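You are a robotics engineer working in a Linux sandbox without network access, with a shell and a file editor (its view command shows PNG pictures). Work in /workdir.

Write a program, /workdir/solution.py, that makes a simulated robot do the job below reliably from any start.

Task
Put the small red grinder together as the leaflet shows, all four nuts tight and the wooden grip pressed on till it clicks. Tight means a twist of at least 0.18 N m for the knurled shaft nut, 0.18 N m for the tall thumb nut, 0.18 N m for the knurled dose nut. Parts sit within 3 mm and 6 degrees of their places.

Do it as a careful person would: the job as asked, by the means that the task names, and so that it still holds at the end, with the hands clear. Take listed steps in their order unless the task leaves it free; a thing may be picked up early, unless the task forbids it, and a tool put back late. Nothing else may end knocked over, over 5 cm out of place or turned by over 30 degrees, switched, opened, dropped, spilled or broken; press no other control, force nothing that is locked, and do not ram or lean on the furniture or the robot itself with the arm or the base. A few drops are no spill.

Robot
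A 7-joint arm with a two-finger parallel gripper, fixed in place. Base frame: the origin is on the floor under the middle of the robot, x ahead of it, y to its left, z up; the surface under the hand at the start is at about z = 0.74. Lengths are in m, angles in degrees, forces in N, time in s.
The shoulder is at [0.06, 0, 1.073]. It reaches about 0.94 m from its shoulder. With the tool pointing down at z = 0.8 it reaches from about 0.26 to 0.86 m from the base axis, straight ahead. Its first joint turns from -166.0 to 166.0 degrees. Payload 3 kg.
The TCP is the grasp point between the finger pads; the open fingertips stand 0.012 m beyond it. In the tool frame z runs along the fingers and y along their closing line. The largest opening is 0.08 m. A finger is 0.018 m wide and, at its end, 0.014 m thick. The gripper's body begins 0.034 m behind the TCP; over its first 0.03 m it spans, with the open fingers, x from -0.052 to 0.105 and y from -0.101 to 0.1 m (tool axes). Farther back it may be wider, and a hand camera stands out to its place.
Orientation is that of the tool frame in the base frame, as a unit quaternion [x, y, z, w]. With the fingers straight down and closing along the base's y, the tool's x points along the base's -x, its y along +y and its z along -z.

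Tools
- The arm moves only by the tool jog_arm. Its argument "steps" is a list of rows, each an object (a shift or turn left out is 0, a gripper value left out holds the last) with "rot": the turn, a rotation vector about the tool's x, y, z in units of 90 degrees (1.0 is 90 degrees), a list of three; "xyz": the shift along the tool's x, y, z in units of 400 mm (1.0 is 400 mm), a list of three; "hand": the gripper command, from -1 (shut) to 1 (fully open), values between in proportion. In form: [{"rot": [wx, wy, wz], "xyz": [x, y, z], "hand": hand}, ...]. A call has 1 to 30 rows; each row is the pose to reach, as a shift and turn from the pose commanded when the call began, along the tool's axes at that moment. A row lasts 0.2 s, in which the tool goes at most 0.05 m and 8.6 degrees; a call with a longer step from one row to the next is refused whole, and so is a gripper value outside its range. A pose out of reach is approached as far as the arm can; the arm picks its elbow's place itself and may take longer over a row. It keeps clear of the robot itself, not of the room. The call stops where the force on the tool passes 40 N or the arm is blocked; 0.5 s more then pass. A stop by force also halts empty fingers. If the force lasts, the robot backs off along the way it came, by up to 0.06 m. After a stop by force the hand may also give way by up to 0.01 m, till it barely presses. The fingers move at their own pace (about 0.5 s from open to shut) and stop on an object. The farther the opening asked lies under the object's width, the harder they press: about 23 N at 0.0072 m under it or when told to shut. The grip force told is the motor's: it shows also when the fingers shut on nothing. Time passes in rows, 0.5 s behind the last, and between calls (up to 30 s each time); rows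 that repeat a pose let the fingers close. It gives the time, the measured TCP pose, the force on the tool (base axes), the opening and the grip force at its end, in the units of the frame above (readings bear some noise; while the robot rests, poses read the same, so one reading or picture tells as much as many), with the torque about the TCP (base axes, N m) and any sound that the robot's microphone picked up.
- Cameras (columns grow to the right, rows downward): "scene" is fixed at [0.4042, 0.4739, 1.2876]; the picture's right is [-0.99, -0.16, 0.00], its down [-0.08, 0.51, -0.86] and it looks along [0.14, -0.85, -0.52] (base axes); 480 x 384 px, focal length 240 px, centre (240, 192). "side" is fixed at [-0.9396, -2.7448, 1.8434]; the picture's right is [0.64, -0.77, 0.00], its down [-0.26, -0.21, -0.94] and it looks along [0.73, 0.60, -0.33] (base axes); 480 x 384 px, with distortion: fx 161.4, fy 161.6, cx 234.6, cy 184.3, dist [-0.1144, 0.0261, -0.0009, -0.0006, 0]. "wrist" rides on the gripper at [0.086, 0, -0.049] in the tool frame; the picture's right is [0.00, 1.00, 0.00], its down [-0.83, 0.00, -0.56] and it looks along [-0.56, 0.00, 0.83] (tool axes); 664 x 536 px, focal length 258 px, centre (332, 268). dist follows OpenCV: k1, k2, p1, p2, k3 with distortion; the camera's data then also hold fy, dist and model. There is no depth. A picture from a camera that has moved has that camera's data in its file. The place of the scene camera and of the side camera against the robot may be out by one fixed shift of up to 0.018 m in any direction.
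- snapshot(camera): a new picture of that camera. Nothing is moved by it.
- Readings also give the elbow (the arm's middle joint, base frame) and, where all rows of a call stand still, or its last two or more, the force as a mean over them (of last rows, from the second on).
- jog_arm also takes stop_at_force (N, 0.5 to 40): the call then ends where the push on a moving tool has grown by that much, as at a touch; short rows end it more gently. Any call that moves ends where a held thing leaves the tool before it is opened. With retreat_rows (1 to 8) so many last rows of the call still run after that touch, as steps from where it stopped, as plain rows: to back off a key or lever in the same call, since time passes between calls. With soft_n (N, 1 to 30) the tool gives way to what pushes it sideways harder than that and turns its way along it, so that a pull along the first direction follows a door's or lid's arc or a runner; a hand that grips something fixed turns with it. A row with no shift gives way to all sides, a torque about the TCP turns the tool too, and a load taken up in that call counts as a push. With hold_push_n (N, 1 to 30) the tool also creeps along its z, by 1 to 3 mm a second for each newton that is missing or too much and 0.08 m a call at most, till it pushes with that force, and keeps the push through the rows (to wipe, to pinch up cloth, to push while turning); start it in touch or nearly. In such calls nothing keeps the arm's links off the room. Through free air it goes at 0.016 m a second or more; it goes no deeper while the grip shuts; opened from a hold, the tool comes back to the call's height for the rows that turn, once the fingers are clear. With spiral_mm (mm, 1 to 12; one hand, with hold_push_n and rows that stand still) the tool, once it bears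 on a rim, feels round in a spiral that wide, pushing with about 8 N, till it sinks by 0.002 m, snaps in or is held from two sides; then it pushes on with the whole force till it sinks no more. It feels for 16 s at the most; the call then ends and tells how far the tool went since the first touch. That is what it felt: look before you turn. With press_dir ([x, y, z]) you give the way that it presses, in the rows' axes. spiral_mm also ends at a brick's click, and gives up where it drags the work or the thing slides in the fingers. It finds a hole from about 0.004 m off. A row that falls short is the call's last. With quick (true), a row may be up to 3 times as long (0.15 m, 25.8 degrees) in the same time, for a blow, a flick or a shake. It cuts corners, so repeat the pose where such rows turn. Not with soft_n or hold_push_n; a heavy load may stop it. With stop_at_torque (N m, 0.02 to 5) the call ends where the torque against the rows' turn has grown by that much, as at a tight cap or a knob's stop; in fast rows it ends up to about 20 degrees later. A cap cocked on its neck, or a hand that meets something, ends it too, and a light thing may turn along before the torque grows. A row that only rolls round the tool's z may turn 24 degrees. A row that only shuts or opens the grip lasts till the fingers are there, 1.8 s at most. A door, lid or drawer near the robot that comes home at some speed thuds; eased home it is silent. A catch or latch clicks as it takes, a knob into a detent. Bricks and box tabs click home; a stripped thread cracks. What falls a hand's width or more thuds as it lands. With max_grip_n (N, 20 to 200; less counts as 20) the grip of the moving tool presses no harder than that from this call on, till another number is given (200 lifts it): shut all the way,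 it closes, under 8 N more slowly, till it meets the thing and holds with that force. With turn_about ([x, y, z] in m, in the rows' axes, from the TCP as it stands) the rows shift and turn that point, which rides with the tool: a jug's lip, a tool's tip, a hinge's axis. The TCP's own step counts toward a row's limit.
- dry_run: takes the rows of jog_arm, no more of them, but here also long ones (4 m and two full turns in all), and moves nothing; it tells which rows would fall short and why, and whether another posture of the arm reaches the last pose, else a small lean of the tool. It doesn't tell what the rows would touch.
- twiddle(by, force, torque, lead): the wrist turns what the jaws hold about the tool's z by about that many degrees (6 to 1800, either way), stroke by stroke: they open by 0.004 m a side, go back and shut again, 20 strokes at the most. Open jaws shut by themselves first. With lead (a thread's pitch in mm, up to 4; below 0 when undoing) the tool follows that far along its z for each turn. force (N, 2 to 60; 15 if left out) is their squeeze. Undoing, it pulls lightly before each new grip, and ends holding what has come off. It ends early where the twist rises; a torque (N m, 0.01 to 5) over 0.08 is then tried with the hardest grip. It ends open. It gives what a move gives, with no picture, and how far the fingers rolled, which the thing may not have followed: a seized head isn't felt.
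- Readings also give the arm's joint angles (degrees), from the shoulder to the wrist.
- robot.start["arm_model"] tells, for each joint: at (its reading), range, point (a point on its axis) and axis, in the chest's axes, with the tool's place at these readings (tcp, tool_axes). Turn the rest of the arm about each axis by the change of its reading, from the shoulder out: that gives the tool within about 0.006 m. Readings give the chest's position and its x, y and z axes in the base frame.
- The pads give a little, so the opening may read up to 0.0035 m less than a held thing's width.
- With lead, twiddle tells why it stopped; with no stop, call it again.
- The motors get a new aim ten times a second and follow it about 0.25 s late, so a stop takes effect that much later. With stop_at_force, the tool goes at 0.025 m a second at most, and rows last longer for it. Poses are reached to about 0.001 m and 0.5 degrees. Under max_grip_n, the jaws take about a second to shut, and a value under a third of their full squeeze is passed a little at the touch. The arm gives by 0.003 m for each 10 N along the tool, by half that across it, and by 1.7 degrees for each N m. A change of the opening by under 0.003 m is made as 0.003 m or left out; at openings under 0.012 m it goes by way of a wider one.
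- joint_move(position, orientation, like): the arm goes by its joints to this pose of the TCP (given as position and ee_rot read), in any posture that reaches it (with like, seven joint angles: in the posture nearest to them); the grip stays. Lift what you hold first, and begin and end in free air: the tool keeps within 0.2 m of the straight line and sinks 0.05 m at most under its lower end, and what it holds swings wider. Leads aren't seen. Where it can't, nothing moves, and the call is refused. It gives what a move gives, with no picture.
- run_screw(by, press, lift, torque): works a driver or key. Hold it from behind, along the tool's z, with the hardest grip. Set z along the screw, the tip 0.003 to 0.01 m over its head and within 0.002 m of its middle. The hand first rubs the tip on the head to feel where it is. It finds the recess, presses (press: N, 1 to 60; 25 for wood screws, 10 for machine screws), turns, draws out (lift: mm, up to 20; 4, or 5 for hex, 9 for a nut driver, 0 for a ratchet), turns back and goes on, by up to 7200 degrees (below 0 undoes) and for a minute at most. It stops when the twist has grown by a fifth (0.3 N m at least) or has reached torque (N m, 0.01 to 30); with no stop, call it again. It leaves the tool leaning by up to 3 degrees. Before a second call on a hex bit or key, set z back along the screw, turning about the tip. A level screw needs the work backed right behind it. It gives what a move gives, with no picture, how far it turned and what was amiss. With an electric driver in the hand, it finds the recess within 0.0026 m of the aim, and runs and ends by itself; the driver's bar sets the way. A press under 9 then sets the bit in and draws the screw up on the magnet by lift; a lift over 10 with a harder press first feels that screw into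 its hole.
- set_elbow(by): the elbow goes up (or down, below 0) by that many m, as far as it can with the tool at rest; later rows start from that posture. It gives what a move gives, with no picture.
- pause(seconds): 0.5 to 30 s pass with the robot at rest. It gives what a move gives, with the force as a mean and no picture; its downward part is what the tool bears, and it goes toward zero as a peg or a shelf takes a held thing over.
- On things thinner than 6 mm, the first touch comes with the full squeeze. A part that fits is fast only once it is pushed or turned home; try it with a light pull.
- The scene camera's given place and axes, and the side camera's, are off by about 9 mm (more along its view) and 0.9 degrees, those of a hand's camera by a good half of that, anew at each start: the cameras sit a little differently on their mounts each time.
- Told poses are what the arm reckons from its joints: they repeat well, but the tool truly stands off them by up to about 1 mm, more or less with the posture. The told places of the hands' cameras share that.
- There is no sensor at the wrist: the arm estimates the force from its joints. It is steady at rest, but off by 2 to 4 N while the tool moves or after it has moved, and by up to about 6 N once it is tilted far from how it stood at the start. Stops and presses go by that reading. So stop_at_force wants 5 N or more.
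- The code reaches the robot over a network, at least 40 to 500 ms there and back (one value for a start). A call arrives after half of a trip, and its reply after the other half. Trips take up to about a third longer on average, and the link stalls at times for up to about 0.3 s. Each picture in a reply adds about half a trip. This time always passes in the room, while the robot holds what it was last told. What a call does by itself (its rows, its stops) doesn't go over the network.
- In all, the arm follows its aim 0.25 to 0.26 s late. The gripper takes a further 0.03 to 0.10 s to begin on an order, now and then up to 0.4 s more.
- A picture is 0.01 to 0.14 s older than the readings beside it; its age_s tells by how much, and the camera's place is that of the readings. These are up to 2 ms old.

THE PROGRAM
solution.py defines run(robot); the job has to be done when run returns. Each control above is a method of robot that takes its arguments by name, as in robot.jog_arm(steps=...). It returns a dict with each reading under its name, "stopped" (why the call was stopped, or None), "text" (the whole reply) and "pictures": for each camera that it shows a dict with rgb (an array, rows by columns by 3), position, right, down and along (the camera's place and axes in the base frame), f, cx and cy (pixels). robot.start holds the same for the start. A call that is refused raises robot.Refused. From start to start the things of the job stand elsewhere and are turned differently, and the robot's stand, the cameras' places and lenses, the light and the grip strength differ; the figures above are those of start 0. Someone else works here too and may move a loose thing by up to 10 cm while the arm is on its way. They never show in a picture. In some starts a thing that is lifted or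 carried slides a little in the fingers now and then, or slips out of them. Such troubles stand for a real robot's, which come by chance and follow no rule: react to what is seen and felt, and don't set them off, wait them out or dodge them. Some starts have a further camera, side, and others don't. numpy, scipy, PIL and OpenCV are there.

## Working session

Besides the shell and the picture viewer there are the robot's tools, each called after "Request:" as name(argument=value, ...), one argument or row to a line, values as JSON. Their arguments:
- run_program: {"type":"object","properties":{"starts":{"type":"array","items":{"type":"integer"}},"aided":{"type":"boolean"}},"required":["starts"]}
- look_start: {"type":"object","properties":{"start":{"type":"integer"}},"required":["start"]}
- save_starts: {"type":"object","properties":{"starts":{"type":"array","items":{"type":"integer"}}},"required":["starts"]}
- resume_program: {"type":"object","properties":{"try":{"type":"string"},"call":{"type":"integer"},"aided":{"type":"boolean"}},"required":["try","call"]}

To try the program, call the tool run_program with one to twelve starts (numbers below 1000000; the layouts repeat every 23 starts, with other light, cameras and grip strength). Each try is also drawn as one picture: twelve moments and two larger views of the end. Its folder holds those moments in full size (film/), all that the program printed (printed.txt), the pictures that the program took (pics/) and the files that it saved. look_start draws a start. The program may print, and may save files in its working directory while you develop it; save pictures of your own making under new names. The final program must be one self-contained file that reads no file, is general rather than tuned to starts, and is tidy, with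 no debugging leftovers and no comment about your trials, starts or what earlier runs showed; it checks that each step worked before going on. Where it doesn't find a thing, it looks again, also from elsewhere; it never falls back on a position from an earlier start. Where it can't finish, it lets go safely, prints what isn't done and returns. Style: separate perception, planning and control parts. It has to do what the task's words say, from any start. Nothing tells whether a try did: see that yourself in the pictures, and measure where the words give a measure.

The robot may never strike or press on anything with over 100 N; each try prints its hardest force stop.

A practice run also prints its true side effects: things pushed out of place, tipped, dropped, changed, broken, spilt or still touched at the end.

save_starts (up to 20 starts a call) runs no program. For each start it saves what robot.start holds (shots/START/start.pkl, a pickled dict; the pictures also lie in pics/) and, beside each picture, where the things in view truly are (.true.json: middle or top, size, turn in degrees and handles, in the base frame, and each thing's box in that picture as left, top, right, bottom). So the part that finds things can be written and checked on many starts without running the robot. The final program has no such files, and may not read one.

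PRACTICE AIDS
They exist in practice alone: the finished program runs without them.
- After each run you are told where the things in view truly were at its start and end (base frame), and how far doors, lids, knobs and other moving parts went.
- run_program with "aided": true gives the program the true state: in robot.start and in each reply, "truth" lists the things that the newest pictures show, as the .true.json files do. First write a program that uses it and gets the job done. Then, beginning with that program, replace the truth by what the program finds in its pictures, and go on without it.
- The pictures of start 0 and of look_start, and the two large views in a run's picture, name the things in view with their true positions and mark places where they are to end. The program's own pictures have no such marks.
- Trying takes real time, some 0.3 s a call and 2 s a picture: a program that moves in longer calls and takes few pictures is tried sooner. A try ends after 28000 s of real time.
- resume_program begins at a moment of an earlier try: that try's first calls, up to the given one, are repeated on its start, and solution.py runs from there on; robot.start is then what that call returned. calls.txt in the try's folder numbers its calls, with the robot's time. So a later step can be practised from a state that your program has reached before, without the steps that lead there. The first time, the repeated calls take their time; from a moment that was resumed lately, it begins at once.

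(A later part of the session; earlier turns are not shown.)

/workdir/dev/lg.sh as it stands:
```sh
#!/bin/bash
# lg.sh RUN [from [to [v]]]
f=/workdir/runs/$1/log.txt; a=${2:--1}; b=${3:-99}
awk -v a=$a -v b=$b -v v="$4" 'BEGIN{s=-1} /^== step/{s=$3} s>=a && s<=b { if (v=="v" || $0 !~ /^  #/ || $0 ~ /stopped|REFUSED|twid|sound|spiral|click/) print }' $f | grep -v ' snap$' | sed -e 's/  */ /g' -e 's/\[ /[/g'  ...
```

```bash
cd /workdir && W=200 dev/lg.sh 031_start149 | head -50; cat src/d_know.py
```

```text
== step 15 hopper (call 1029) 88MB
 plan 17s hopper ASIDE 6.4 [c0.4 lean19 w5 o18 t60 at[-24.1 -264. 41.6] q[65 64 2 56 7 78 3]] -> [c5.1 lean42 w5 o18 t0 at[188. 480. 49.] q[-13 46 6 86 28 78 -141]]
 confirm hopper True s0.86 n3 d[0.2 -0.5 0.7] r[-0.1 0.1 -0.] TRUTH off[0.9 -0.7 0.3] tilt60 yaw157
 grip hopper s0.35 n225 o4.1 d[0.1 -0.3 0.3] r[-0. 0.2 0.] TRUTH off[0.6 -0.2 0.1] tilt60 yaw157
 track s0.68 SLID d[0. -0.6 0.5] r[0.4 -0.1 -0.1] TRUTH off[-0.7 0.2 -0.9] tilt1 yaw193
 #1064 [14, 5] t2753 [137.4 496.9 96.8] l42 F[1.9 0.6 1.7] o3.9 g30 q[-10 46 2 85 31 79 -143] stopped in row 14 (force)
 plan 0s hopper direct 0.0 [c0.0 lean0 w3 o16 t0 at[186.5 480. 49.] q[-5 31 0 113 0 36 -45]] -> [c0.0 lean0 w3 o16 t0 at[-0. -0. 233.] q[48 16 0 106 0 58 -47]]
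 confirm hopper True s0.92 n3 d[-0.2 -0.2 0.1] r[-0.1 0.1 0.] TRUTH off[0.4 0.6 -0.] tilt0 yaw193
 grip hopper s0.68 n353 o4.2 d[-0.1 -0.9 0.2] r[0.3 0. -0.] TRUTH off[0.5 -0.2 -0.1] tilt0 yaw192
 track s0.65 TRUTH off[-0.3 -0.2 -0.] tilt0 yaw-113
 inspect hopper s0.66 d[-1.1 -0.1 0.3] r[0. 0.5 -0.] TRUTH off[0.4 -0.9 -0.3] tilt0 yaw-113
== step 16 finger guard (call 1096) 230MB
 plan 0s finger guard direct 0.4 [c0.3 lean10 w14 o27 t0 at[-132.4 -357.4 37.6] q[75 72 0 44 0 54 -5]] -> [c0.1 lean10 w14 o27 t0 at[-0. -0. 235.5] q[49 7 1 122 8 43 -41]]
 confirm finger guard True s1.01 n3 d[-0. -0.2 0.1] r[-0.1 0.1 -0.] TRUTH off[0.9 0. 0.4] tilt0 yaw138
 grip finger guard s0.58 n330 o13.9 d[-0.2 -0.4 -0.2] r[0.1 0. -0.] TRUTH off[1.1 0.3 0.2] tilt0 yaw137
 track s0.88 TRUTH off[0.3 0.2 -0.6] tilt0 yaw141
 inspect finger guard s0.76 d[0.2 0.2 0.1] r[-0.2 -0.3 0.] TRUTH off[-1. -0.6 -0.6] tilt0 yaw141
== step 17 large lid (call 1127) 230MB
 plan 1s large lid direct 0.5 [c0.3 lean15 w16 o29 t0 at[-92.3 189.9 15.2] q[32 56 2 75 5 62 20]] -> [c0.3 lean15 w16 o29 t0 at[-0. -0. 291.] q[56 14 -1 104 -12 73 -46]]
 confirm large lid True s1.08 n3 d[-0. -0.1 0.1] r[0.1 -0.1 0.] TRUTH off[0.8 -0.8 -0.1] tilt0 yaw19
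 grip large lid s0.69 n264 o16.7 d[-0.1 -0. -0.2] r[0.1 -0. 0.] TRUTH off[0.9 -0.8 -0.2] tilt0 yaw19
 SETBACK the large lid has slipped
 #1147 [18] t2910 [-93.3 190.6 54.2] l15 F[-0.1 0.3 -0.7] o0.0 g24 q[38 54 -7 75 13 66 17] stopped in row 1: the held thing left the tool; the commanded pose is now the measured one
 SETBACK the arm was stopped on its way
 search 0.5 0s found [] missing ['large lid']
 match s1.18 (array([-91.7, 188.7, 14.5]), 't0', 'TRUTH off[0.8 -0.4 0.5] tilt0 yaw21')
 match s1.18 (array([-91.7, 188.7, 14.5]), 't0', 'TRUTH off[0.8 -0.4 0.5] tilt0 yaw21')
 match s1.17 (array([-91.7, 188.7, 14.5]), 't0', 'TRUTH off[0.8 -0.4 0.5] tilt0 yaw21')
 match s1.18 (array([-91.8, 188.7, 14.5]), 't0', 'TRUTH off[0.8 -0.4 0.5] tilt0 yaw21')
 suspects large lid 15s ['[-92 189 15]t0']
 match s1.12 (array([-91.7, 188.5, 14.7]), 't0', 'TRUTH off[0.8 -0.1 0.3] tilt0 yaw21')
 search 0.3 0s found [] missing []
 plan 1s large lid direct 0.6 [c0.3 lean15 w16 o29 t0 at[-91.7 188.7 14.9] q[32 56 2 75 5 62 20]] -> [c0.3 lean15 w16 o29 t0 at[-0. -0. 291.] q[56 14 -1 104 -12 73 -46]]
 confirm large lid True s1.08 n3 d[-0. -0.1 -0.1] r[0.1 -0.1 0.] TRUTH off[0.8 -0.4 -0.] tilt0 yaw21
 grip large lid s0.66 n258 o16.7 d[0. -0.2 -0.2] r[0.2 -0.1 0.1] TRUTH off[0.5 -0.7 -0.2] tilt0 yaw22
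 track s0.90 TRUTH off[0.1 -0.2 -0.3] tilt0 yaw116
 body d[-0.2 0.8 -1.1] r[0.2 -0.1 -0.2]
 inspect large lid s0.81 d[0.1 0.1 0.4] r[0. 0.2 0.] TRUTH off[-0.4 -1.1 -0.4] tilt0 yaw116
== step 18 grounds tray (call 1197) 236MB
 plan 5s grounds tray ASIDE 3.5 [c3.0 lean15 w2 o16S t1 at[117.6 144.3 7.] q[32 34 -1 120 -4 41 -6]] -> [c0.3 lean15 w2 o16 t0 at[116. 332. 7.8] q[8 39 1 109 2 47 7]]
 posture [46 30 -15 121 6 45 -13] planned [32 34 -1 120 -4 41 -6] crowding [3.3 0.2]
 confirm grounds tray True s1.16 n3 d[-0. -0. 0.1] r[0.1 -0.5 -0.1] TRUTH off[0.6 0. 0.2] tilt0 yaw-4
 grip grounds tray s0.84 n618 o2.2 d[-0.1 0.3 -0.] r[-0.3 0. -0.1] TRUTH off[0.7 0.1 0.4] tilt0 yaw-4
 track s0.77 SLID d[0.1 0. 3.9] r[0.1 -0.8 0.4] TRUTH off[-0.5 1.3 2.7] tilt2 yaw-45
 track s0.92 TRUTH off[-1.8 0.9 2.3] tilt2 yaw1
 plan 1s grounds tray direct 3.0 [c0.0 lean1 w2 o16 t1 at[194.3 512.5 7.8] q[-5 32 1 128 1 21 -51]] -> [c3.0 lean0 w2 o16S t0 at[176. -0. 23.8] q[62 16 0 157 0 7 17]]
 confirm grounds tray True s1.15 n3 d[-1.9 0.1 1.3] r[-0.1 0.4 0.2] TRUTH off[0.9 -1.1 0.4] tilt0 yaw0
 grip grounds tray s0.86 n526 o2.2 d[-0. -0.1 -0.4] r[0.4 -0.3 -0.] TRUTH off[0.3 -0.5 -0.1] tilt0 yaw1
 track s0.90 SLID d[0.3 0.6 1.1] r[-0.7 0.4 0.5] TRUTH off[0.9 -0.4 0.2] tilt1 yaw0
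 body d[-1.3 -0. -0.1] r[-0. -0. -0.]


class Group:
    """Things that are fitted to the pictures as one, given in the frame of the first."""

    def __init__(self, things):
        self.members = [(thing.shape, inverse(things[0].pose) @ thing.pose) for thing in things]
        self.middle = apply(inverse(things[0].pose), things[-1].middle)

    def outline(self, eye, step):
        found = []
        for member in self.members:
            shape, pose = member
            points, ways = shape.outline(apply(inverse(pose), eye), step)
            points = apply(pose, points)
            seen = ~screened(points, eye, [other for other in self.members if other is not member])
            found.append((points[seen], ways[seen] @ pose[:3, :3].T))
        return tuple(map(np.vstack, zip(*found)))


class Imprint:
    """The edges that one picture shows of a thing, which are followed more surely than those of its drawing."""

    def __init__(self, kind, pose, view):
        shape, back = kind.shape, inverse(pose) @ view.camera
        self.middle, self.span = shape.middle, shape.span
        found = [(*visible_outline(view, shape, pose, spacing=2), 2.5, 0.4)]
        if kind is not GLASS:
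            skin = shape.skin(max(shape.span / 24, 0.7 * MM))
            points = apply(inverse(back), skin[~shape.hides(skin, back[:3, 3])])
            pixels = view.pixels(points)
            grain = sample(view.grain, pixels)
            marks = np.flatnonzero(view.shows(pixels) & (np.linalg.norm(grain, axis=1) > 0.7))
            marks = marks[::1 + len(marks) // 400]
            normals = level(np.arctan2(grain[marks, 1], grain[marks, 0]) / 2)[:2].T
            found.append((points[marks], pixels[marks], normals, 1.0, 0.75))
        edges = []
        for points, pixels, normals, reach, least in found:
            shifts = edge_offsets(view, pixels, normals, reach)[0][:, None] * normals
            shown = (sample(view.grain, pixels + shifts) * doubled(normals)).sum(axis=1) > least
            points[:, :2] += shifts * points[:, 2:] / view.focal
            edges.append((apply(back, points[shown]), (normals[shown, ::-1] * [1, -1]) @ back[:3, :2].T))
        self.edges = tuple(map(np.vstack, zip(*edges)))

    def outline(self, eye, step):
        return self.edges


class Load(Thing):
    """A thing in the fingers, with its pose in the tool's frame. It is first seen just as it has been gripped."""

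    def __init__(self, kind, pose, view):
        super().__init__(kind, pose)
        self.opening = view.opening
        self.spins = bool(kind.folds) and self.opening > 8 * MM
        views = [view.from_tool()]
        ray = unit((self.middle - views[0].camera[:3, 3]) * [1, 0, 1])
        spread = np.r_[0.15 * MM, 0.4 * MM, MM, 0.2 * DEG, 0.2 * DEG, 2 * DEG * self.spins]
        self.move(fit(self.shape, self.spun(self.shape, views), views, spread, (4, 3, 2.5, 2),
                      axes=(np.array([ray, Y, np.cross(ray, Y)]).T, pose[:3, :3])))
        self.imprint = Imprint(kind, self.pose, views[0])

    def spun(self, shape, views):
        """Its pose, turned about its own axis as far as the views show."""
        spins = np.arange(-18, 19, 1.5) * DEG if self.spins else np.zeros(1)
        poses = np.array([self.pose @ frame(rotation=turn(Z * spin)) for spin in spins])
        return poses[np.argmax(sweep(shape, poses, views, 0.8 * MM, eye=views[0].camera[:3, 3]) - np.abs(spins) / 10)]

    def track(self, view):
        """Follows it if it has slid along the pads or turned between them; gives how well it shows."""
        views, pad = [view.from_tool()], frame(PAD_MIDDLE * Z)
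        slides = np.array(list(itertools.product(np.arange(-6, 7, 1.5) * MM, np.arange(-10, 11) * MM, np.arange(-30, 31, 3) * DEG)))
        slid = np.array([pad @ frame((x, 0, z), turn(Y * swing)) for x, z, swing in slides]) @ inverse(pad) @ self.pose
        scores = sweep(self.imprint, slid, views, 0.8 * MM) - np.abs(slides) @ [10, 3, 0.2]
        spread = np.r_[MM, 0.3 * MM, 1.5 * MM, 0.5 * DEG, 1.5 * DEG, (2 if self.spins else 0.5) * DEG]
        best = mean_support(self.imprint, self.pose, views) + 0.08, self.pose
        for guess in (self.pose, self.spun(self.imprint, views), slid[scores.argmax()]):
            pose = fit(self.imprint, guess, views, spread, (2.5, 2, 1.5, 1.5), axes=(np.eye(3), np.c_[X, Y, guess[:3, 2]]))
            sideways = abs((apply(pose, self.shape.middle) - self.middle)[0])
            best = max(best, (mean_support(self.imprint, pose, views) - 20 * sideways, pose), key=lambda entry: entry[0])
        self.move(best[1])
        return best[0]


class Bench:
    """What is known of the things on the table."""

    def __init__(self, body):
        self.body = Thing(BODY, body)
        self.things = [self.body]
        self.surveyed = False
        self.fitted = {}
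        self.missing = list(INVENTORY)
        self.fallen = set()
        self.clue = None
        self.doubtful = []
        self.decoys = []

    def loose(self, kind):
        return [thing for thing in self.things if thing.loose and thing.kind is kind]

    def screens(self, thing=None):
        return [(other.shape, other.pose) for other in self.things if other is not thing and other.high[2] > TABLE + 25 * MM]

    def calibrate(self, views):
        """Finds how the camera sits on the hand, and with that the grinder's pose, from views all round it."""
        pose, mount = frame(np.r_[self.body.pose[:2, 3], TABLE], self.body.pose[:3, :3]), views[0].mount
        guesses = np.vstack([neighbours(shifted(pose, lift * Z), 4 * MM, 8, np.radians([-3, 0, 3]))
                             for lift in np.arange(-20, 21, 4) * MM])
        seen = np.array([guesses[sweep(BODY.shape, guesses, [view], 4 * MM, eye=view.camera[:3, 3]).argmax()] for view in views])
        slopes = np.array([np.c_[X, Y, -view.camera[:3, :3]] for view in views])
        offsets, trust = seen[:, :3, 3] - pose[:3, 3], np.ones(len(views))
        for _ in range(8):
            weighted = np.vstack(slopes * trust[:, None, None]).T
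            shifts = np.linalg.solve(weighted @ np.vstack(slopes) + 0.02 * np.eye(5), weighted @ offsets.ravel())
            trust = 1 / (1 + np.sum((slopes @ shifts - offsets) ** 2, axis=1) / (5 * MM) ** 2)
        self.body.move(shifted(pose, np.r_[shifts[:2], 0]))
        mount.error = mount.error @ frame(shifts[2:])
        self.adjust(views, 8)
        return mean_support(BODY.shape, self.body.pose, views)

    def adjust(self, views, reach):
        """Refines the mount and the grinder's pose, which may be off by so many pixels. Views from afar fix their turns."""
        for reaches in (np.geomspace(reach, 2, 5), (4, 3, 2, 1.5, 1.2)):
            self.body.move(fit(BODY.shape, self.body.pose, views, np.r_[5 * MM, 5 * MM, 0, 0, 0, 2 * DEG], reaches,
                               mount_spread=np.r_[[4 * MM] * 3, [0.5 * DEG] * 3]))

    def search(self, views, least, about=None):
        """Looks for the missing things that have not fallen, all over the table or about a point."""
        low, high = TOP_LOW, TOP_HIGH
        if about is not None:
            middle = apply(inverse(self.body.pose), about)[:2]
            low, high = np.clip([middle - 0.2, middle + 0.2], TOP_LOW, TOP_HIGH)
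        search = Search(self.body.pose, views, low, high)
        for kind in sorted((kind for kind in self.missing if kind not in self.fallen), key=INVENTORY.index):
            known = self.things + [decoy for decoy in self.decoys if decoy.kind is kind and least < 0.5]
            score, pose = search.find(kind, known)
            if score >= least:
                self.add(kind, pose)
                self.doubtful += self.things[-1:] * bool(score < 0.5 and kind.holds)

    def add(self, kind, pose):
        self.missing.remove(kind)
        self.things.append(max(Thing(kind, pose).versions(), key=lambda version: version.pose[2, 2]))
        self.things[-1].loose = bool(kind.holds)

    def drop(self, thing):
        """Notes that a thing has fallen from its pose, so that it may be anywhere and any way up."""
        self.things = [other for other in self.things if other is not thing]
        self.missing.append(thing.kind)
        self.fallen.add(thing.kind)
        self.clue = thing.middle

    def lose(self, thing):
        self.things.remove(thing)
        self.missing.append(thing.kind)
        self.decoys.append(thing)

    def confirm(self, thing, views):
        """Measures a loose thing anew; tells whether it is there, or None if the views do not show its place."""
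        screens, points = self.screens(thing), thing.points() + 3 * MM * Z
        views = [view for view in views if np.mean(view.shows(view.project(points))
                                                   & ~screened(points, view.camera[:3, 3], screens)) > 0.6]
        if not views:
            return None
        if thing.low[2] > TABLE + 14 * MM and BODY.shape.distance(apply(inverse(self.body.pose), thing.middle)) < 0.12:
            there = self.inspect(thing, views, 0)
        else:
            pose = settle(thing.kind, thing.pose, views, screens, 2 * MM, (5, 4, 3, 2, 1.5))
            there = bool(likeness(thing.kind, pose, views, self.body.pose, screens) >= 0.3
                         or mean_support(thing.shape, pose, views, screens) > 0.55)
            thing.move(pose if there else thing.pose)
        if there and thing.kind is HOUSING:
            thing.move(facing(thing.pose, views, screens))
        return there

    def review(self, views, about):
        """Checks the loose things near a point and follows those that have moved; tells whether none has."""
        near = [thing for thing in self.things if thing.loose and np.linalg.norm(thing.middle - about) < 0.16 + thing.shape.span]
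        gone = [thing for thing in near if self.confirm(thing, views) is False]
        for thing in near:
            if thing in gone:
                self.lose(thing)
            else:
                for better in (best_spin, best_lie):
                    thing.move(better(thing.kind, thing.pose, views, self.screens(thing)))
        if gone:
            self.search(views, 0.5, about)
            self.clue = about
        return not gone

    def sighted_body(self, views, screens):
        """The grinder's pose as these views show it, which takes up the arm's small errors in this posture."""
        return fit(Group([self.body, *self.fitted.values()]), self.body.pose, views, np.r_[[MM] * 3, [0.15 * DEG] * 3],
                   (4, 3, 2, 1.5), screens)

    def inspect(self, part, views, rise):
        """Measures a part that should be on the grinder, or up to so far above; tells whether it shows there."""
        kind = part.kind
        seen = self.sighted_body(views, [(part.shape, part.pose)]) @ inverse(self.body.pose)
        screens = [(thing.shape, seen @ thing.pose) for thing in (self.body, *self.fitted.values())
                   if thing.kind is not GLASS and thing is not part]
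        spread = np.r_[1.5 * MM, 1.5 * MM, 1.5 * MM, 2 * DEG, 2 * DEG, 4 * DEG * bool(kind.folds)]
        found = []
        for lift in np.arange(0, rise + 5 * MM, 5 * MM):
            pose = fit(part.shape, shifted(seen @ part.pose, lift * Z), views, spread, (6, 5, 4, 3, 2, 1.5), screens)
            if kind in SPINNERS:
                pose = fit(part.shape, best_spin(kind, pose, views, screens), views, spread, (3, 2, 1.5), screens)
            found.append((mean_support(part.shape, pose, views, screens), pose))
            if found[-1][0] > 0.5:
                break
        score, pose = max(found, key=lambda entry: entry[0])
        part.move(inverse(seen) @ pose)
        return bool(score > 0.33)
```

```bash
cd /workdir && cat src/a_geometry.py src/c_view.py
```

```text
"""Assembles the small red grinder as its leaflet shows.

The file has four parts: geometry (frames, solids and the drawings of the kit), perception
(finding and measuring things with the wrist camera), planning (reach and clearance) and control
(moving the arm and fitting the parts).
"""
import copy
import functools
import itertools
from typing import NamedTuple

import cv2
import numpy as np
from scipy.spatial.transform import Rotation

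MM = 0.001
DEG = np.pi / 180
X, Y, Z = np.eye(3)


# ======================================================================================
# Geometry
# ======================================================================================

def frame(position=(0, 0, 0), rotation=None):
    pose = np.eye(4)
    pose[:3, 3] = position
    if rotation is not None:
        pose[:3, :3] = rotation
    return pose


def turn(vector):
    return cv2.Rodrigues(np.asarray(vector, float))[0]


def turn_vector(rotation):
    return Rotation.from_matrix(rotation[:3, :3]).as_rotvec()


def inverse(pose):
    return frame(-pose[:3, :3].T @ pose[:3, 3], pose[:3, :3].T)


def apply(pose, points):
    return np.asarray(points) @ pose[:3, :3].T + pose[:3, 3]


def shifted(pose, shift):
    return frame(pose[:3, 3] + shift, pose[:3, :3])


def nudged(pose, step):
    """The pose shifted by step[:3] and turned about its own origin by step[3:], in the parent's axes."""
    return frame(pose[:3, 3] + step[:3], turn(step[3:6]) @ pose[:3, :3])


def between(start, goal, shares):
    """Poses on the straight way from start (0) to goal (1)."""
    move = np.r_[goal[:3, 3] - start[:3, 3], turn_vector(goal @ inverse(start))]
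    return np.array([nudged(start, share * move) for share in shares])


def apart(first, second):
    """The distance and the angle between two poses."""
    return np.linalg.norm(first[:3, 3] - second[:3, 3]), np.linalg.norm(turn_vector(inverse(first) @ second))


def unit(vectors):
    vectors = np.asarray(vectors, float)
    return vectors / (np.linalg.norm(vectors, axis=-1, keepdims=True) + 1e-12)


def wrap(angle):
    return (angle + np.pi) % (2 * np.pi) - np.pi


def heading(vector):
    return float(np.arctan2(vector[1], vector[0]))


def tilt(pose):
    """How far a pose's z axis leans from straight up."""
    return np.arccos(np.clip(pose[..., 2, 2], -1, 1))


def level(angle):
    return np.array([np.cos(angle), np.sin(angle), 0.0 * angle])


def batches(count, size):
    """Slices that take so many items a few at a time, which spares memory."""
    return [slice(first, first + size) for first in range(0, count, size)]


def line_points(start, end, step):
    count = int(np.clip(np.linalg.norm(end - start) / step, 1, 40))
    share = (np.arange(count)[:, None] + 0.5) / count
    return start + share * (end - start), np.tile(unit(end - start), (count, 1))


class Round:
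    """A cylinder, cone or tube along z, given in mm; radius and bore may be (bottom, top) pairs."""

    def __init__(self, z0, z1, radius, bore=0.0, at=(0, 0), gap=0.0, rims="bt"):
        self.z = np.array([z0, z1]) * MM
        self.radius = np.ones(2) * radius * MM
        self.bore = np.ones(2) * bore * MM
        self.at = np.array([at[0], at[1], 0.0]) * MM
        self.gap = gap * DEG
        self.rims = rims

    def circle(self, radius, z, step):
        count = int(np.clip(2 * np.pi * radius / step, 10, 90))
        angle = self.gap + (np.arange(count) + 0.5) * 2 * (np.pi - self.gap) / count
        cos, sin = np.cos(angle), np.sin(angle)
        return self.at + np.c_[radius * cos, radius * sin, 0 * cos + z], np.c_[-sin, cos, 0 * cos]

    def outline(self, eye, step):
        """Points and directions of the edges that may show from the eye."""
        found = [self.circle(radii[end], self.z[end], step) for end in (0, 1) if "bt"[end] in self.rims
                 for radii in (self.radius, self.bore) if radii[end] > 0]
        eye = eye - self.at
        slope = (self.radius[1] - self.radius[0]) / (self.z[1] - self.z[0])
        cosine = (self.radius[0] + slope * (eye[2] - self.z[0])) / (np.hypot(eye[0], eye[1]) + 1e-9)
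        if abs(cosine) < 0.95 and self.z[1] - self.z[0] > 2.5 * MM:
            for side in (-1, 1):
                angle = heading(eye) + side * np.arccos(cosine)
                if abs(wrap(angle)) >= self.gap:
                    ends = self.at + self.radius[:, None] * level(angle) + self.z[:, None] * Z
                    found.append(line_points(ends[0], ends[1], step))
        return found

    def distance(self, points):
        """About how far the points are outside the solid (below 0 inside)."""
        local = points - self.at
        rho = np.hypot(local[..., 0], local[..., 1])
        share = np.clip((local[..., 2] - self.z[0]) / (self.z[1] - self.z[0]), 0, 1)
        across = rho - (self.radius[0] + share * (self.radius[1] - self.radius[0]))
        if self.bore.any():
            across = np.maximum(across, self.bore[0] + share * (self.bore[1] - self.bore[0]) - rho)
        if self.gap:
            across = np.maximum(across, rho * (self.gap - np.abs(np.arctan2(local[..., 1], local[..., 0]))))
        along = np.maximum(self.z[0] - local[..., 2], local[..., 2] - self.z[1])
        return np.where((across > 0) & (along > 0), np.hypot(across, along), np.maximum(across, along))

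    def skin(self, step):
        """Points all over the surface."""
        corners = np.array([[self.bore[0], self.z[0]], [self.radius[0], self.z[0]],
                            [self.radius[1], self.z[1]], [self.bore[1], self.z[1]], [self.bore[0], self.z[0]]])
        rings = []
        for start, end in zip(corners, corners[1:]):
            for radius, z in np.linspace(start, end, int(np.linalg.norm(end - start) / step) + 2)[:-1]:
                angle = np.linspace(self.gap, 2 * np.pi - self.gap, int(2 * np.pi * radius / step) + 2)
                rings.append(np.c_[radius * np.cos(angle), radius * np.sin(angle), 0 * angle + z])
        return self.at + np.vstack(rings)

    def hull(self):
        angle = np.linspace(0, 2 * np.pi, 24, endpoint=False)
        return self.at + np.vstack([np.c_[radius * np.cos(angle), radius * np.sin(angle), 0 * angle + z]
                                    for radius, z in zip(self.radius, self.z)])

    def bounds(self):
        reach = self.radius.max()
        return self.at + [-reach, -reach, self.z[0]], self.at + [reach, reach, self.z[1]]

    def hides(self, points, eye):
        enter, leave = box_crossing(points, eye, *self.bounds())
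        hidden = np.zeros(len(points), bool)
        near = np.flatnonzero(enter < leave)
        if len(near):
            count = 40 if self.bore.any() else 12
            share = enter[near, None] + (leave - enter)[near, None] * np.linspace(0.02, 0.98, count)
            samples = points[near, None] + share[..., None] * (eye - points[near, None])
            hidden[near] = (self.distance(samples) < -0.15 * MM).any(axis=1)
        return hidden


class Block:
    """A box given in mm by its x, y and z spans, then turned by pitch degrees about y and yaw about z."""

    def __init__(self, xs, ys, zs, yaw=0.0, pitch=0.0, edges="xyz"):
        self.edges = edges
        self.low, self.high = np.sort(np.array([xs, ys, zs], float) * MM).T
        self.axes = turn(Z * yaw * DEG) @ turn(Y * pitch * DEG)

    def outline(self, eye, step):
        found = []
        for axis in range(3):
            if "xyz"[axis] not in self.edges or self.high[axis] - self.low[axis] < 2.5 * MM:
                continue
            for first, second in itertools.product((self.low, self.high), repeat=2):
                start = self.low.copy()
                start[axis - 1], start[axis - 2] = first[axis - 1], second[axis - 2]
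                end = start.copy()
                end[axis] = self.high[axis]
                found.append(line_points(self.axes @ start, self.axes @ end, step))
        return found

    def distance(self, points):
        local = points @ self.axes
        outside = np.maximum(self.low - local, local - self.high)
        return np.linalg.norm(np.maximum(outside, 0), axis=-1) + np.minimum(outside.max(axis=-1), 0)

    def skin(self, step):
        ticks = [np.linspace(low, high, int((high - low) / step) + 2) for low, high in zip(self.low, self.high)]
        faces = [np.meshgrid(*(tick[[0, -1]] if index == axis else tick for index, tick in enumerate(ticks)))
                 for axis in range(3)]
        return np.vstack([np.stack(face, axis=-1).reshape(-1, 3) for face in faces]) @ self.axes.T

    def hull(self):
        return np.array(list(itertools.product(*zip(self.low, self.high)))) @ self.axes.T

    def bounds(self):
        return self.hull().min(axis=0), self.hull().max(axis=0)

    def hides(self, points, eye):
        enter, leave = box_crossing(points @ self.axes, eye @ self.axes,
                                    self.low + 0.15 * MM, self.high - 0.15 * MM)
        return enter < leave


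def box_crossing(points, eye, low, high):
    """Where the lines from the points (0) to the eye (1) enter and leave a box."""
    way = eye - points + 1e-12
    first, second = (low - points) / way, (high - points) / way
    return np.maximum(np.minimum(first, second).max(axis=1), 0), np.minimum(np.maximum(first, second).min(axis=1), 1)


class Shape:
    """A thing made of solids."""

    def __init__(self, *solids):
        self.solids = solids
        lows, highs = zip(*(solid.bounds() for solid in solids))
        self.low, self.high = np.min(lows, axis=0), np.max(highs, axis=0)
        self.middle = (self.low + self.high) / 2
        self.span = float(np.linalg.norm(self.high - self.low)) / 2

    def hides(self, points, eye):
        hidden = np.zeros(len(points), bool)
        near = np.flatnonzero(np.less(*box_crossing(points, eye, self.low, self.high)))
        for solid in self.solids if len(near) else ():
            hidden[near] |= solid.hides(points[near], eye)
        return hidden

    def outline(self, eye, step):
        points, ways = map(np.vstack, zip(*(edge for solid in self.solids for edge in solid.outline(eye, step))))
        seen = ~self.hides(points, eye)
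        return points[seen], ways[seen]

    @functools.lru_cache(maxsize=None)
    def skin(self, step):
        return np.vstack([solid.skin(step) for solid in self.solids])

    def distance(self, points):
        return np.min([solid.distance(points) for solid in self.solids], axis=0)


# ======================================================================================
# Perception
# ======================================================================================

class Mount:
    """Where the wrist camera sits: as told against the tool, and how far the truth is from that."""

    def __init__(self):
        self.samples = []
        self.told = np.eye(4)
        self.error = np.eye(4)

    def note(self, tool, camera):
        self.samples.append(inverse(tool) @ camera)
        stack = np.array(self.samples)
        self.told = frame(np.median(stack[:, :3, 3], axis=0), Rotation.from_matrix(stack[:, :3, :3]).mean().as_matrix())

    @property
    def true(self):
        return self.told @ self.error


class View:
    """One picture of the wrist camera."""

    def __init__(self, picture, tool, opening, mount):
        self.focal = float(picture["f"])
        self.centre = np.array([picture["cx"], picture["cy"]]) - 0.5
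        self.lens = np.array([[self.focal, 0, self.centre[0]], [0, self.focal, self.centre[1]], Z])
        self.rgb = np.ascontiguousarray(picture["rgb"], np.uint8)
        if picture.get("dist") is not None:
            lens = self.lens @ np.diag([1, picture.get("fy", self.focal) / self.focal, 1])
            self.rgb = cv2.undistort(self.rgb, lens, np.array(picture["dist"], float), None, self.lens)
        left, _, right = np.linalg.svd(np.c_[picture["right"], picture["down"], picture["along"]])
        self.told = frame(picture["position"], left @ right)
        self.opening = opening
        self.mount = mount
        self.tints = {}
        self.masks = {}
        mount.note(tool, self.told)

    @property
    def camera(self):
        return self.told @ self.mount.error

    @property
    def tool(self):
        return self.told @ inverse(self.mount.told)

    @property
    @functools.lru_cache(maxsize=6)
    def tones(self):
        """The picture on a scale on which grain is about even from dark to light."""
        return cv2.GaussianBlur(np.sqrt(self.rgb.astype(np.float32) + 8), (0, 0), 0.6)

    def grain(self):
        return grain_field(self.tones)

    def from_tool(self):
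        """The same picture with the tool's frame for the world."""
        view = copy.copy(self)
        view.told, view.masks = self.mount.told, {}
        return view

    def pixels(self, in_camera):
        return self.focal * in_camera[..., :2] / np.maximum(in_camera[..., 2:], 1e-3) + self.centre

    def project(self, points):
        return self.pixels(apply(inverse(self.camera), points))

    def paint(self, canvas, shape, pose):
        """Fills the shape's silhouette on the canvas."""
        for solid in shape.solids:
            points = apply(inverse(self.camera) @ pose, solid.hull())
            if points[:, 2].max() > 0.01:
                hull = cv2.convexHull(np.clip(self.pixels(points[points[:, 2] > 0.01]), -4000, 4000).astype(np.float32))
                cv2.fillConvexPoly(canvas, np.round(hull * 8).astype(np.int32), 1, shift=3)
        return canvas

    def clear(self):
        """The pixels that the hand does not cover."""
        in_sight = Shape(HAND.solids[0], *finger_blocks(self.opening, self.opening))
        hand = self.paint(np.zeros(self.rgb.shape[:2], np.uint8), in_sight, self.tool)
        reach = 5 if self.mount.error[:3, 3].any() else 51
        clear = 1 - cv2.dilate(hand, np.ones((reach, reach), np.uint8))
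        clear[:3], clear[-3:], clear[:, :3], clear[:, -3:] = 0, 0, 0, 0
        return clear

    def shows(self, pixels):
        return sample(self.clear, pixels, cv2.INTER_NEAREST) > 0

    def uncovered(self, screens):
        """The pixels that neither the hand nor the given (shape, pose) pairs cover."""
        free = self.clear.copy()
        for shape, pose in screens:
            key = shape, pose.tobytes()
            if key not in self.masks:
                self.masks[key] = np.packbits(self.paint(np.zeros_like(free), shape, pose), axis=1)
            free &= ~np.unpackbits(self.masks[key], axis=1, count=free.shape[1])
        return free

    def over_table(self, body):
        """The pixels that show the table's top, short of its edges, or the grinder."""
        camera, (rows, columns) = inverse(body) @ self.camera, np.indices(self.clear.shape)
        rays = np.dstack([columns, rows, np.ones_like(rows)]) @ (camera[:3, :3] @ np.linalg.inv(self.lens)).T
        x, y = np.moveaxis(camera[:2, 3] - camera[2, 3] * rays[..., :2] / np.minimum(rays[..., 2:], -1e-6), 2, 0)
        inside = (x > TOP_LOW[0] - 0.1) & (x < TOP_HIGH[0] - 7 * MM) & (np.abs(y) < TOP_HIGH[1] - 7 * MM)
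        return inside | (self.uncovered([(BODY.shape, body)]) < self.clear)

    def tint(self, name, body):
        """How well each pixel has the named colour (0 to 255), judged against that of the table's top."""
        if name not in self.tints:
            logs = np.log(cv2.GaussianBlur(self.rgb.astype(np.float32), (0, 0), 0.7) + 8)
            mix = np.float32([[0, 1, 0], [1, -1, 0], [0, -1, 1]])
            cells = np.mgrid[TOP_LOW[0] + 0.1:TOP_HIGH[0]:0.01, TOP_LOW[1]:TOP_HIGH[1]:0.01, 0:1].reshape(3, -1).T
            pixels = self.project(apply(body, cells))
            pixels = pixels[sample(self.uncovered([(BODY.shape, body)]), pixels, cv2.INTER_NEAREST) > 0]
            table = np.median((sample(logs, pixels) if len(pixels) else logs[0]) @ mix.T, axis=0)
            middle, width = np.float32(TINTS[name])
            off = cv2.transform(logs, np.c_[mix, -table - middle] / width[:, None])
            off = cv2.transform(off * off, np.ones((1, 3)))
            self.tints[name] = (255 / (1 + off * off * off)).astype(np.uint8)
        return self.tints[name]


def sample(image, pixels, interpolation=cv2.INTER_LINEAR):
    """The image at the given pixel places; 0 outside it."""
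    pixels = np.clip(pixels, -9999, 9999).astype(np.float32)
    if pixels.size == 0:
        return np.zeros(pixels.shape[:-1] + image.shape[2:], image.dtype)
    grids = [pixels] if pixels.ndim == 3 else np.array_split(pixels[None], 1 + len(pixels) // 30000, axis=1)
    values = np.hstack([cv2.remap(image, grid, None, interpolation) for grid in grids])
    return values.reshape(pixels.shape[:-1] + image.shape[2:])


def screened(points, eye, screens):
    """Which points the (shape, pose) pairs hide from the eye."""
    hidden = np.zeros(len(points), bool)
    for (shape, pose), some in itertools.product(screens, batches(len(points), 4000)):
        local = inverse(pose)
        hidden[some] |= shape.hides(apply(local, points[some]), apply(local, eye))
    return hidden


def visible_outline(view, shape, pose, screens=(), spacing=3.0):
    """The shape's visible edge points in the camera's frame, with their pixels and picture normals."""
    placed = inverse(view.camera) @ pose
    distance = np.linalg.norm(apply(placed, shape.middle))
    points, ways = shape.outline(inverse(placed)[:3, 3], spacing * distance / view.focal)
    in_camera = apply(placed, points)
    pixels = view.pixels(in_camera)
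    ways = view.pixels(apply(placed, points + ways * 1e-4)) - pixels
    keep = view.shows(pixels) & (in_camera[:, 2] > 0.02)
    keep[keep] = ~screened(apply(pose, points[keep]), view.camera[:3, 3], screens)
    return in_camera[keep], pixels[keep], unit(np.c_[-ways[:, 1], ways[:, 0]])[keep]


def edge_offsets(view, pixels, normals, reach):
    """How far along the normals the picture's edges lie from the pixels, and how much to trust each."""
    ticks = np.arange(-reach - 1, reach + 1.01, 0.25)
    across = pixels[:, None] + ticks[:, None] * normals[:, None]
    along = np.c_[-normals[:, 1], normals[:, 0]][:, None]
    profile = sum(sample(view.tones, across + side * along, cv2.INTER_CUBIC) for side in (-1, 0, 1)) / 3
    slope = np.linalg.norm(profile[:, 4:] - profile[:, :-4], axis=2)
    ticks = ticks[3:-3]
    before, here, after = slope[:, :-2], slope[:, 1:-1], slope[:, 2:]
    merit = np.where((here >= before) & (here > after), np.minimum(here, 3), 0) * np.exp(-(ticks / reach) ** 2)
    best = np.arange(len(pixels)), merit.argmax(axis=1)
    bend = before[best] - 2 * here[best] + after[best] - 1e-9
    offsets = ticks[best[1]] + 0.25 * np.clip(0.5 * (before[best] - after[best]) / bend, -1, 1)
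    return offsets, np.clip((here[best] - 0.2) / 0.6, 0, 1) * (merit[best] > 0)


def fit(shape, pose, views, spread, reaches=(4, 2.5, 1.5), screens=(), axes=(np.eye(3),) * 2, mount_spread=None):
    """Moves the pose till the shape's edges lie on those of the views.

    spread is the doubt about the three shifts and three turns along the two sets of axes; 0 holds one fast.
    With mount_spread the camera's mount is fitted as well.
    """
    spread = np.r_[spread, np.zeros(6) if mount_spread is None else mount_spread]
    moved = np.zeros(12)
    for reach in reaches:
        slopes, offsets, trust = [], [], []
        for view in views:
            points, pixels, normals = visible_outline(view, shape, pose, screens)
            if not len(points):
                continue
            pull = view.focal / points[:, 2:] * np.c_[normals, -(normals * points[:, :2]).sum(axis=1) / points[:, 2]]
            world_pull = pull @ view.camera[:3, :3].T
            lever = apply(view.camera, points) - pose[:3, 3]
            slopes.append(np.c_[world_pull @ axes[0], np.cross(lever, world_pull) @ axes[1], -pull, -np.cross(points, pull)])
            offset, weight = edge_offsets(view, pixels, normals, reach)
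            offsets.append(offset)
            trust.append(weight)
        if not slopes:
            break
        slopes, offsets, trust = np.vstack(slopes) * spread, np.concatenate(offsets), np.concatenate(trust)
        step = np.zeros(12)
        for width in (0.8, 0.6, 0.45, 0.3, 0.25, 0.25):
            weighted = slopes.T * trust / (1 + ((offsets - slopes @ step) / (width * reach)) ** 2)
            step = np.linalg.solve(weighted @ slopes + np.eye(12), weighted @ offsets - moved)
        moved += step
        step *= spread
        pose = nudged(pose, np.r_[axes[0] @ step[:3], axes[1] @ step[3:6]])
        if mount_spread is not None:
            views[0].mount.error = views[0].mount.error @ frame(step[6:9], turn(step[9:]))
    return pose


def grain_field(tones):
    """Edge directions as doubled-angle vectors whose length saturates with contrast."""
    dx, dy = cv2.Sobel(tones, cv2.CV_32F, 1, 0, scale=0.125), cv2.Sobel(tones, cv2.CV_32F, 0, 1, scale=0.125)
    add = np.ones((1, 3), np.float32)
    xx, yy, xy = cv2.transform(dx * dx, add), cv2.transform(dy * dy, add), cv2.transform(dx * dy, add)
    return np.dstack([xx - yy, 2 * xy]) / (xx + yy + 0.3 ** 2)[..., None]


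def doubled(normals):
    return np.stack([normals[..., 0] ** 2 - normals[..., 1] ** 2, 2 * normals[..., 0] * normals[..., 1]], axis=-1)
```

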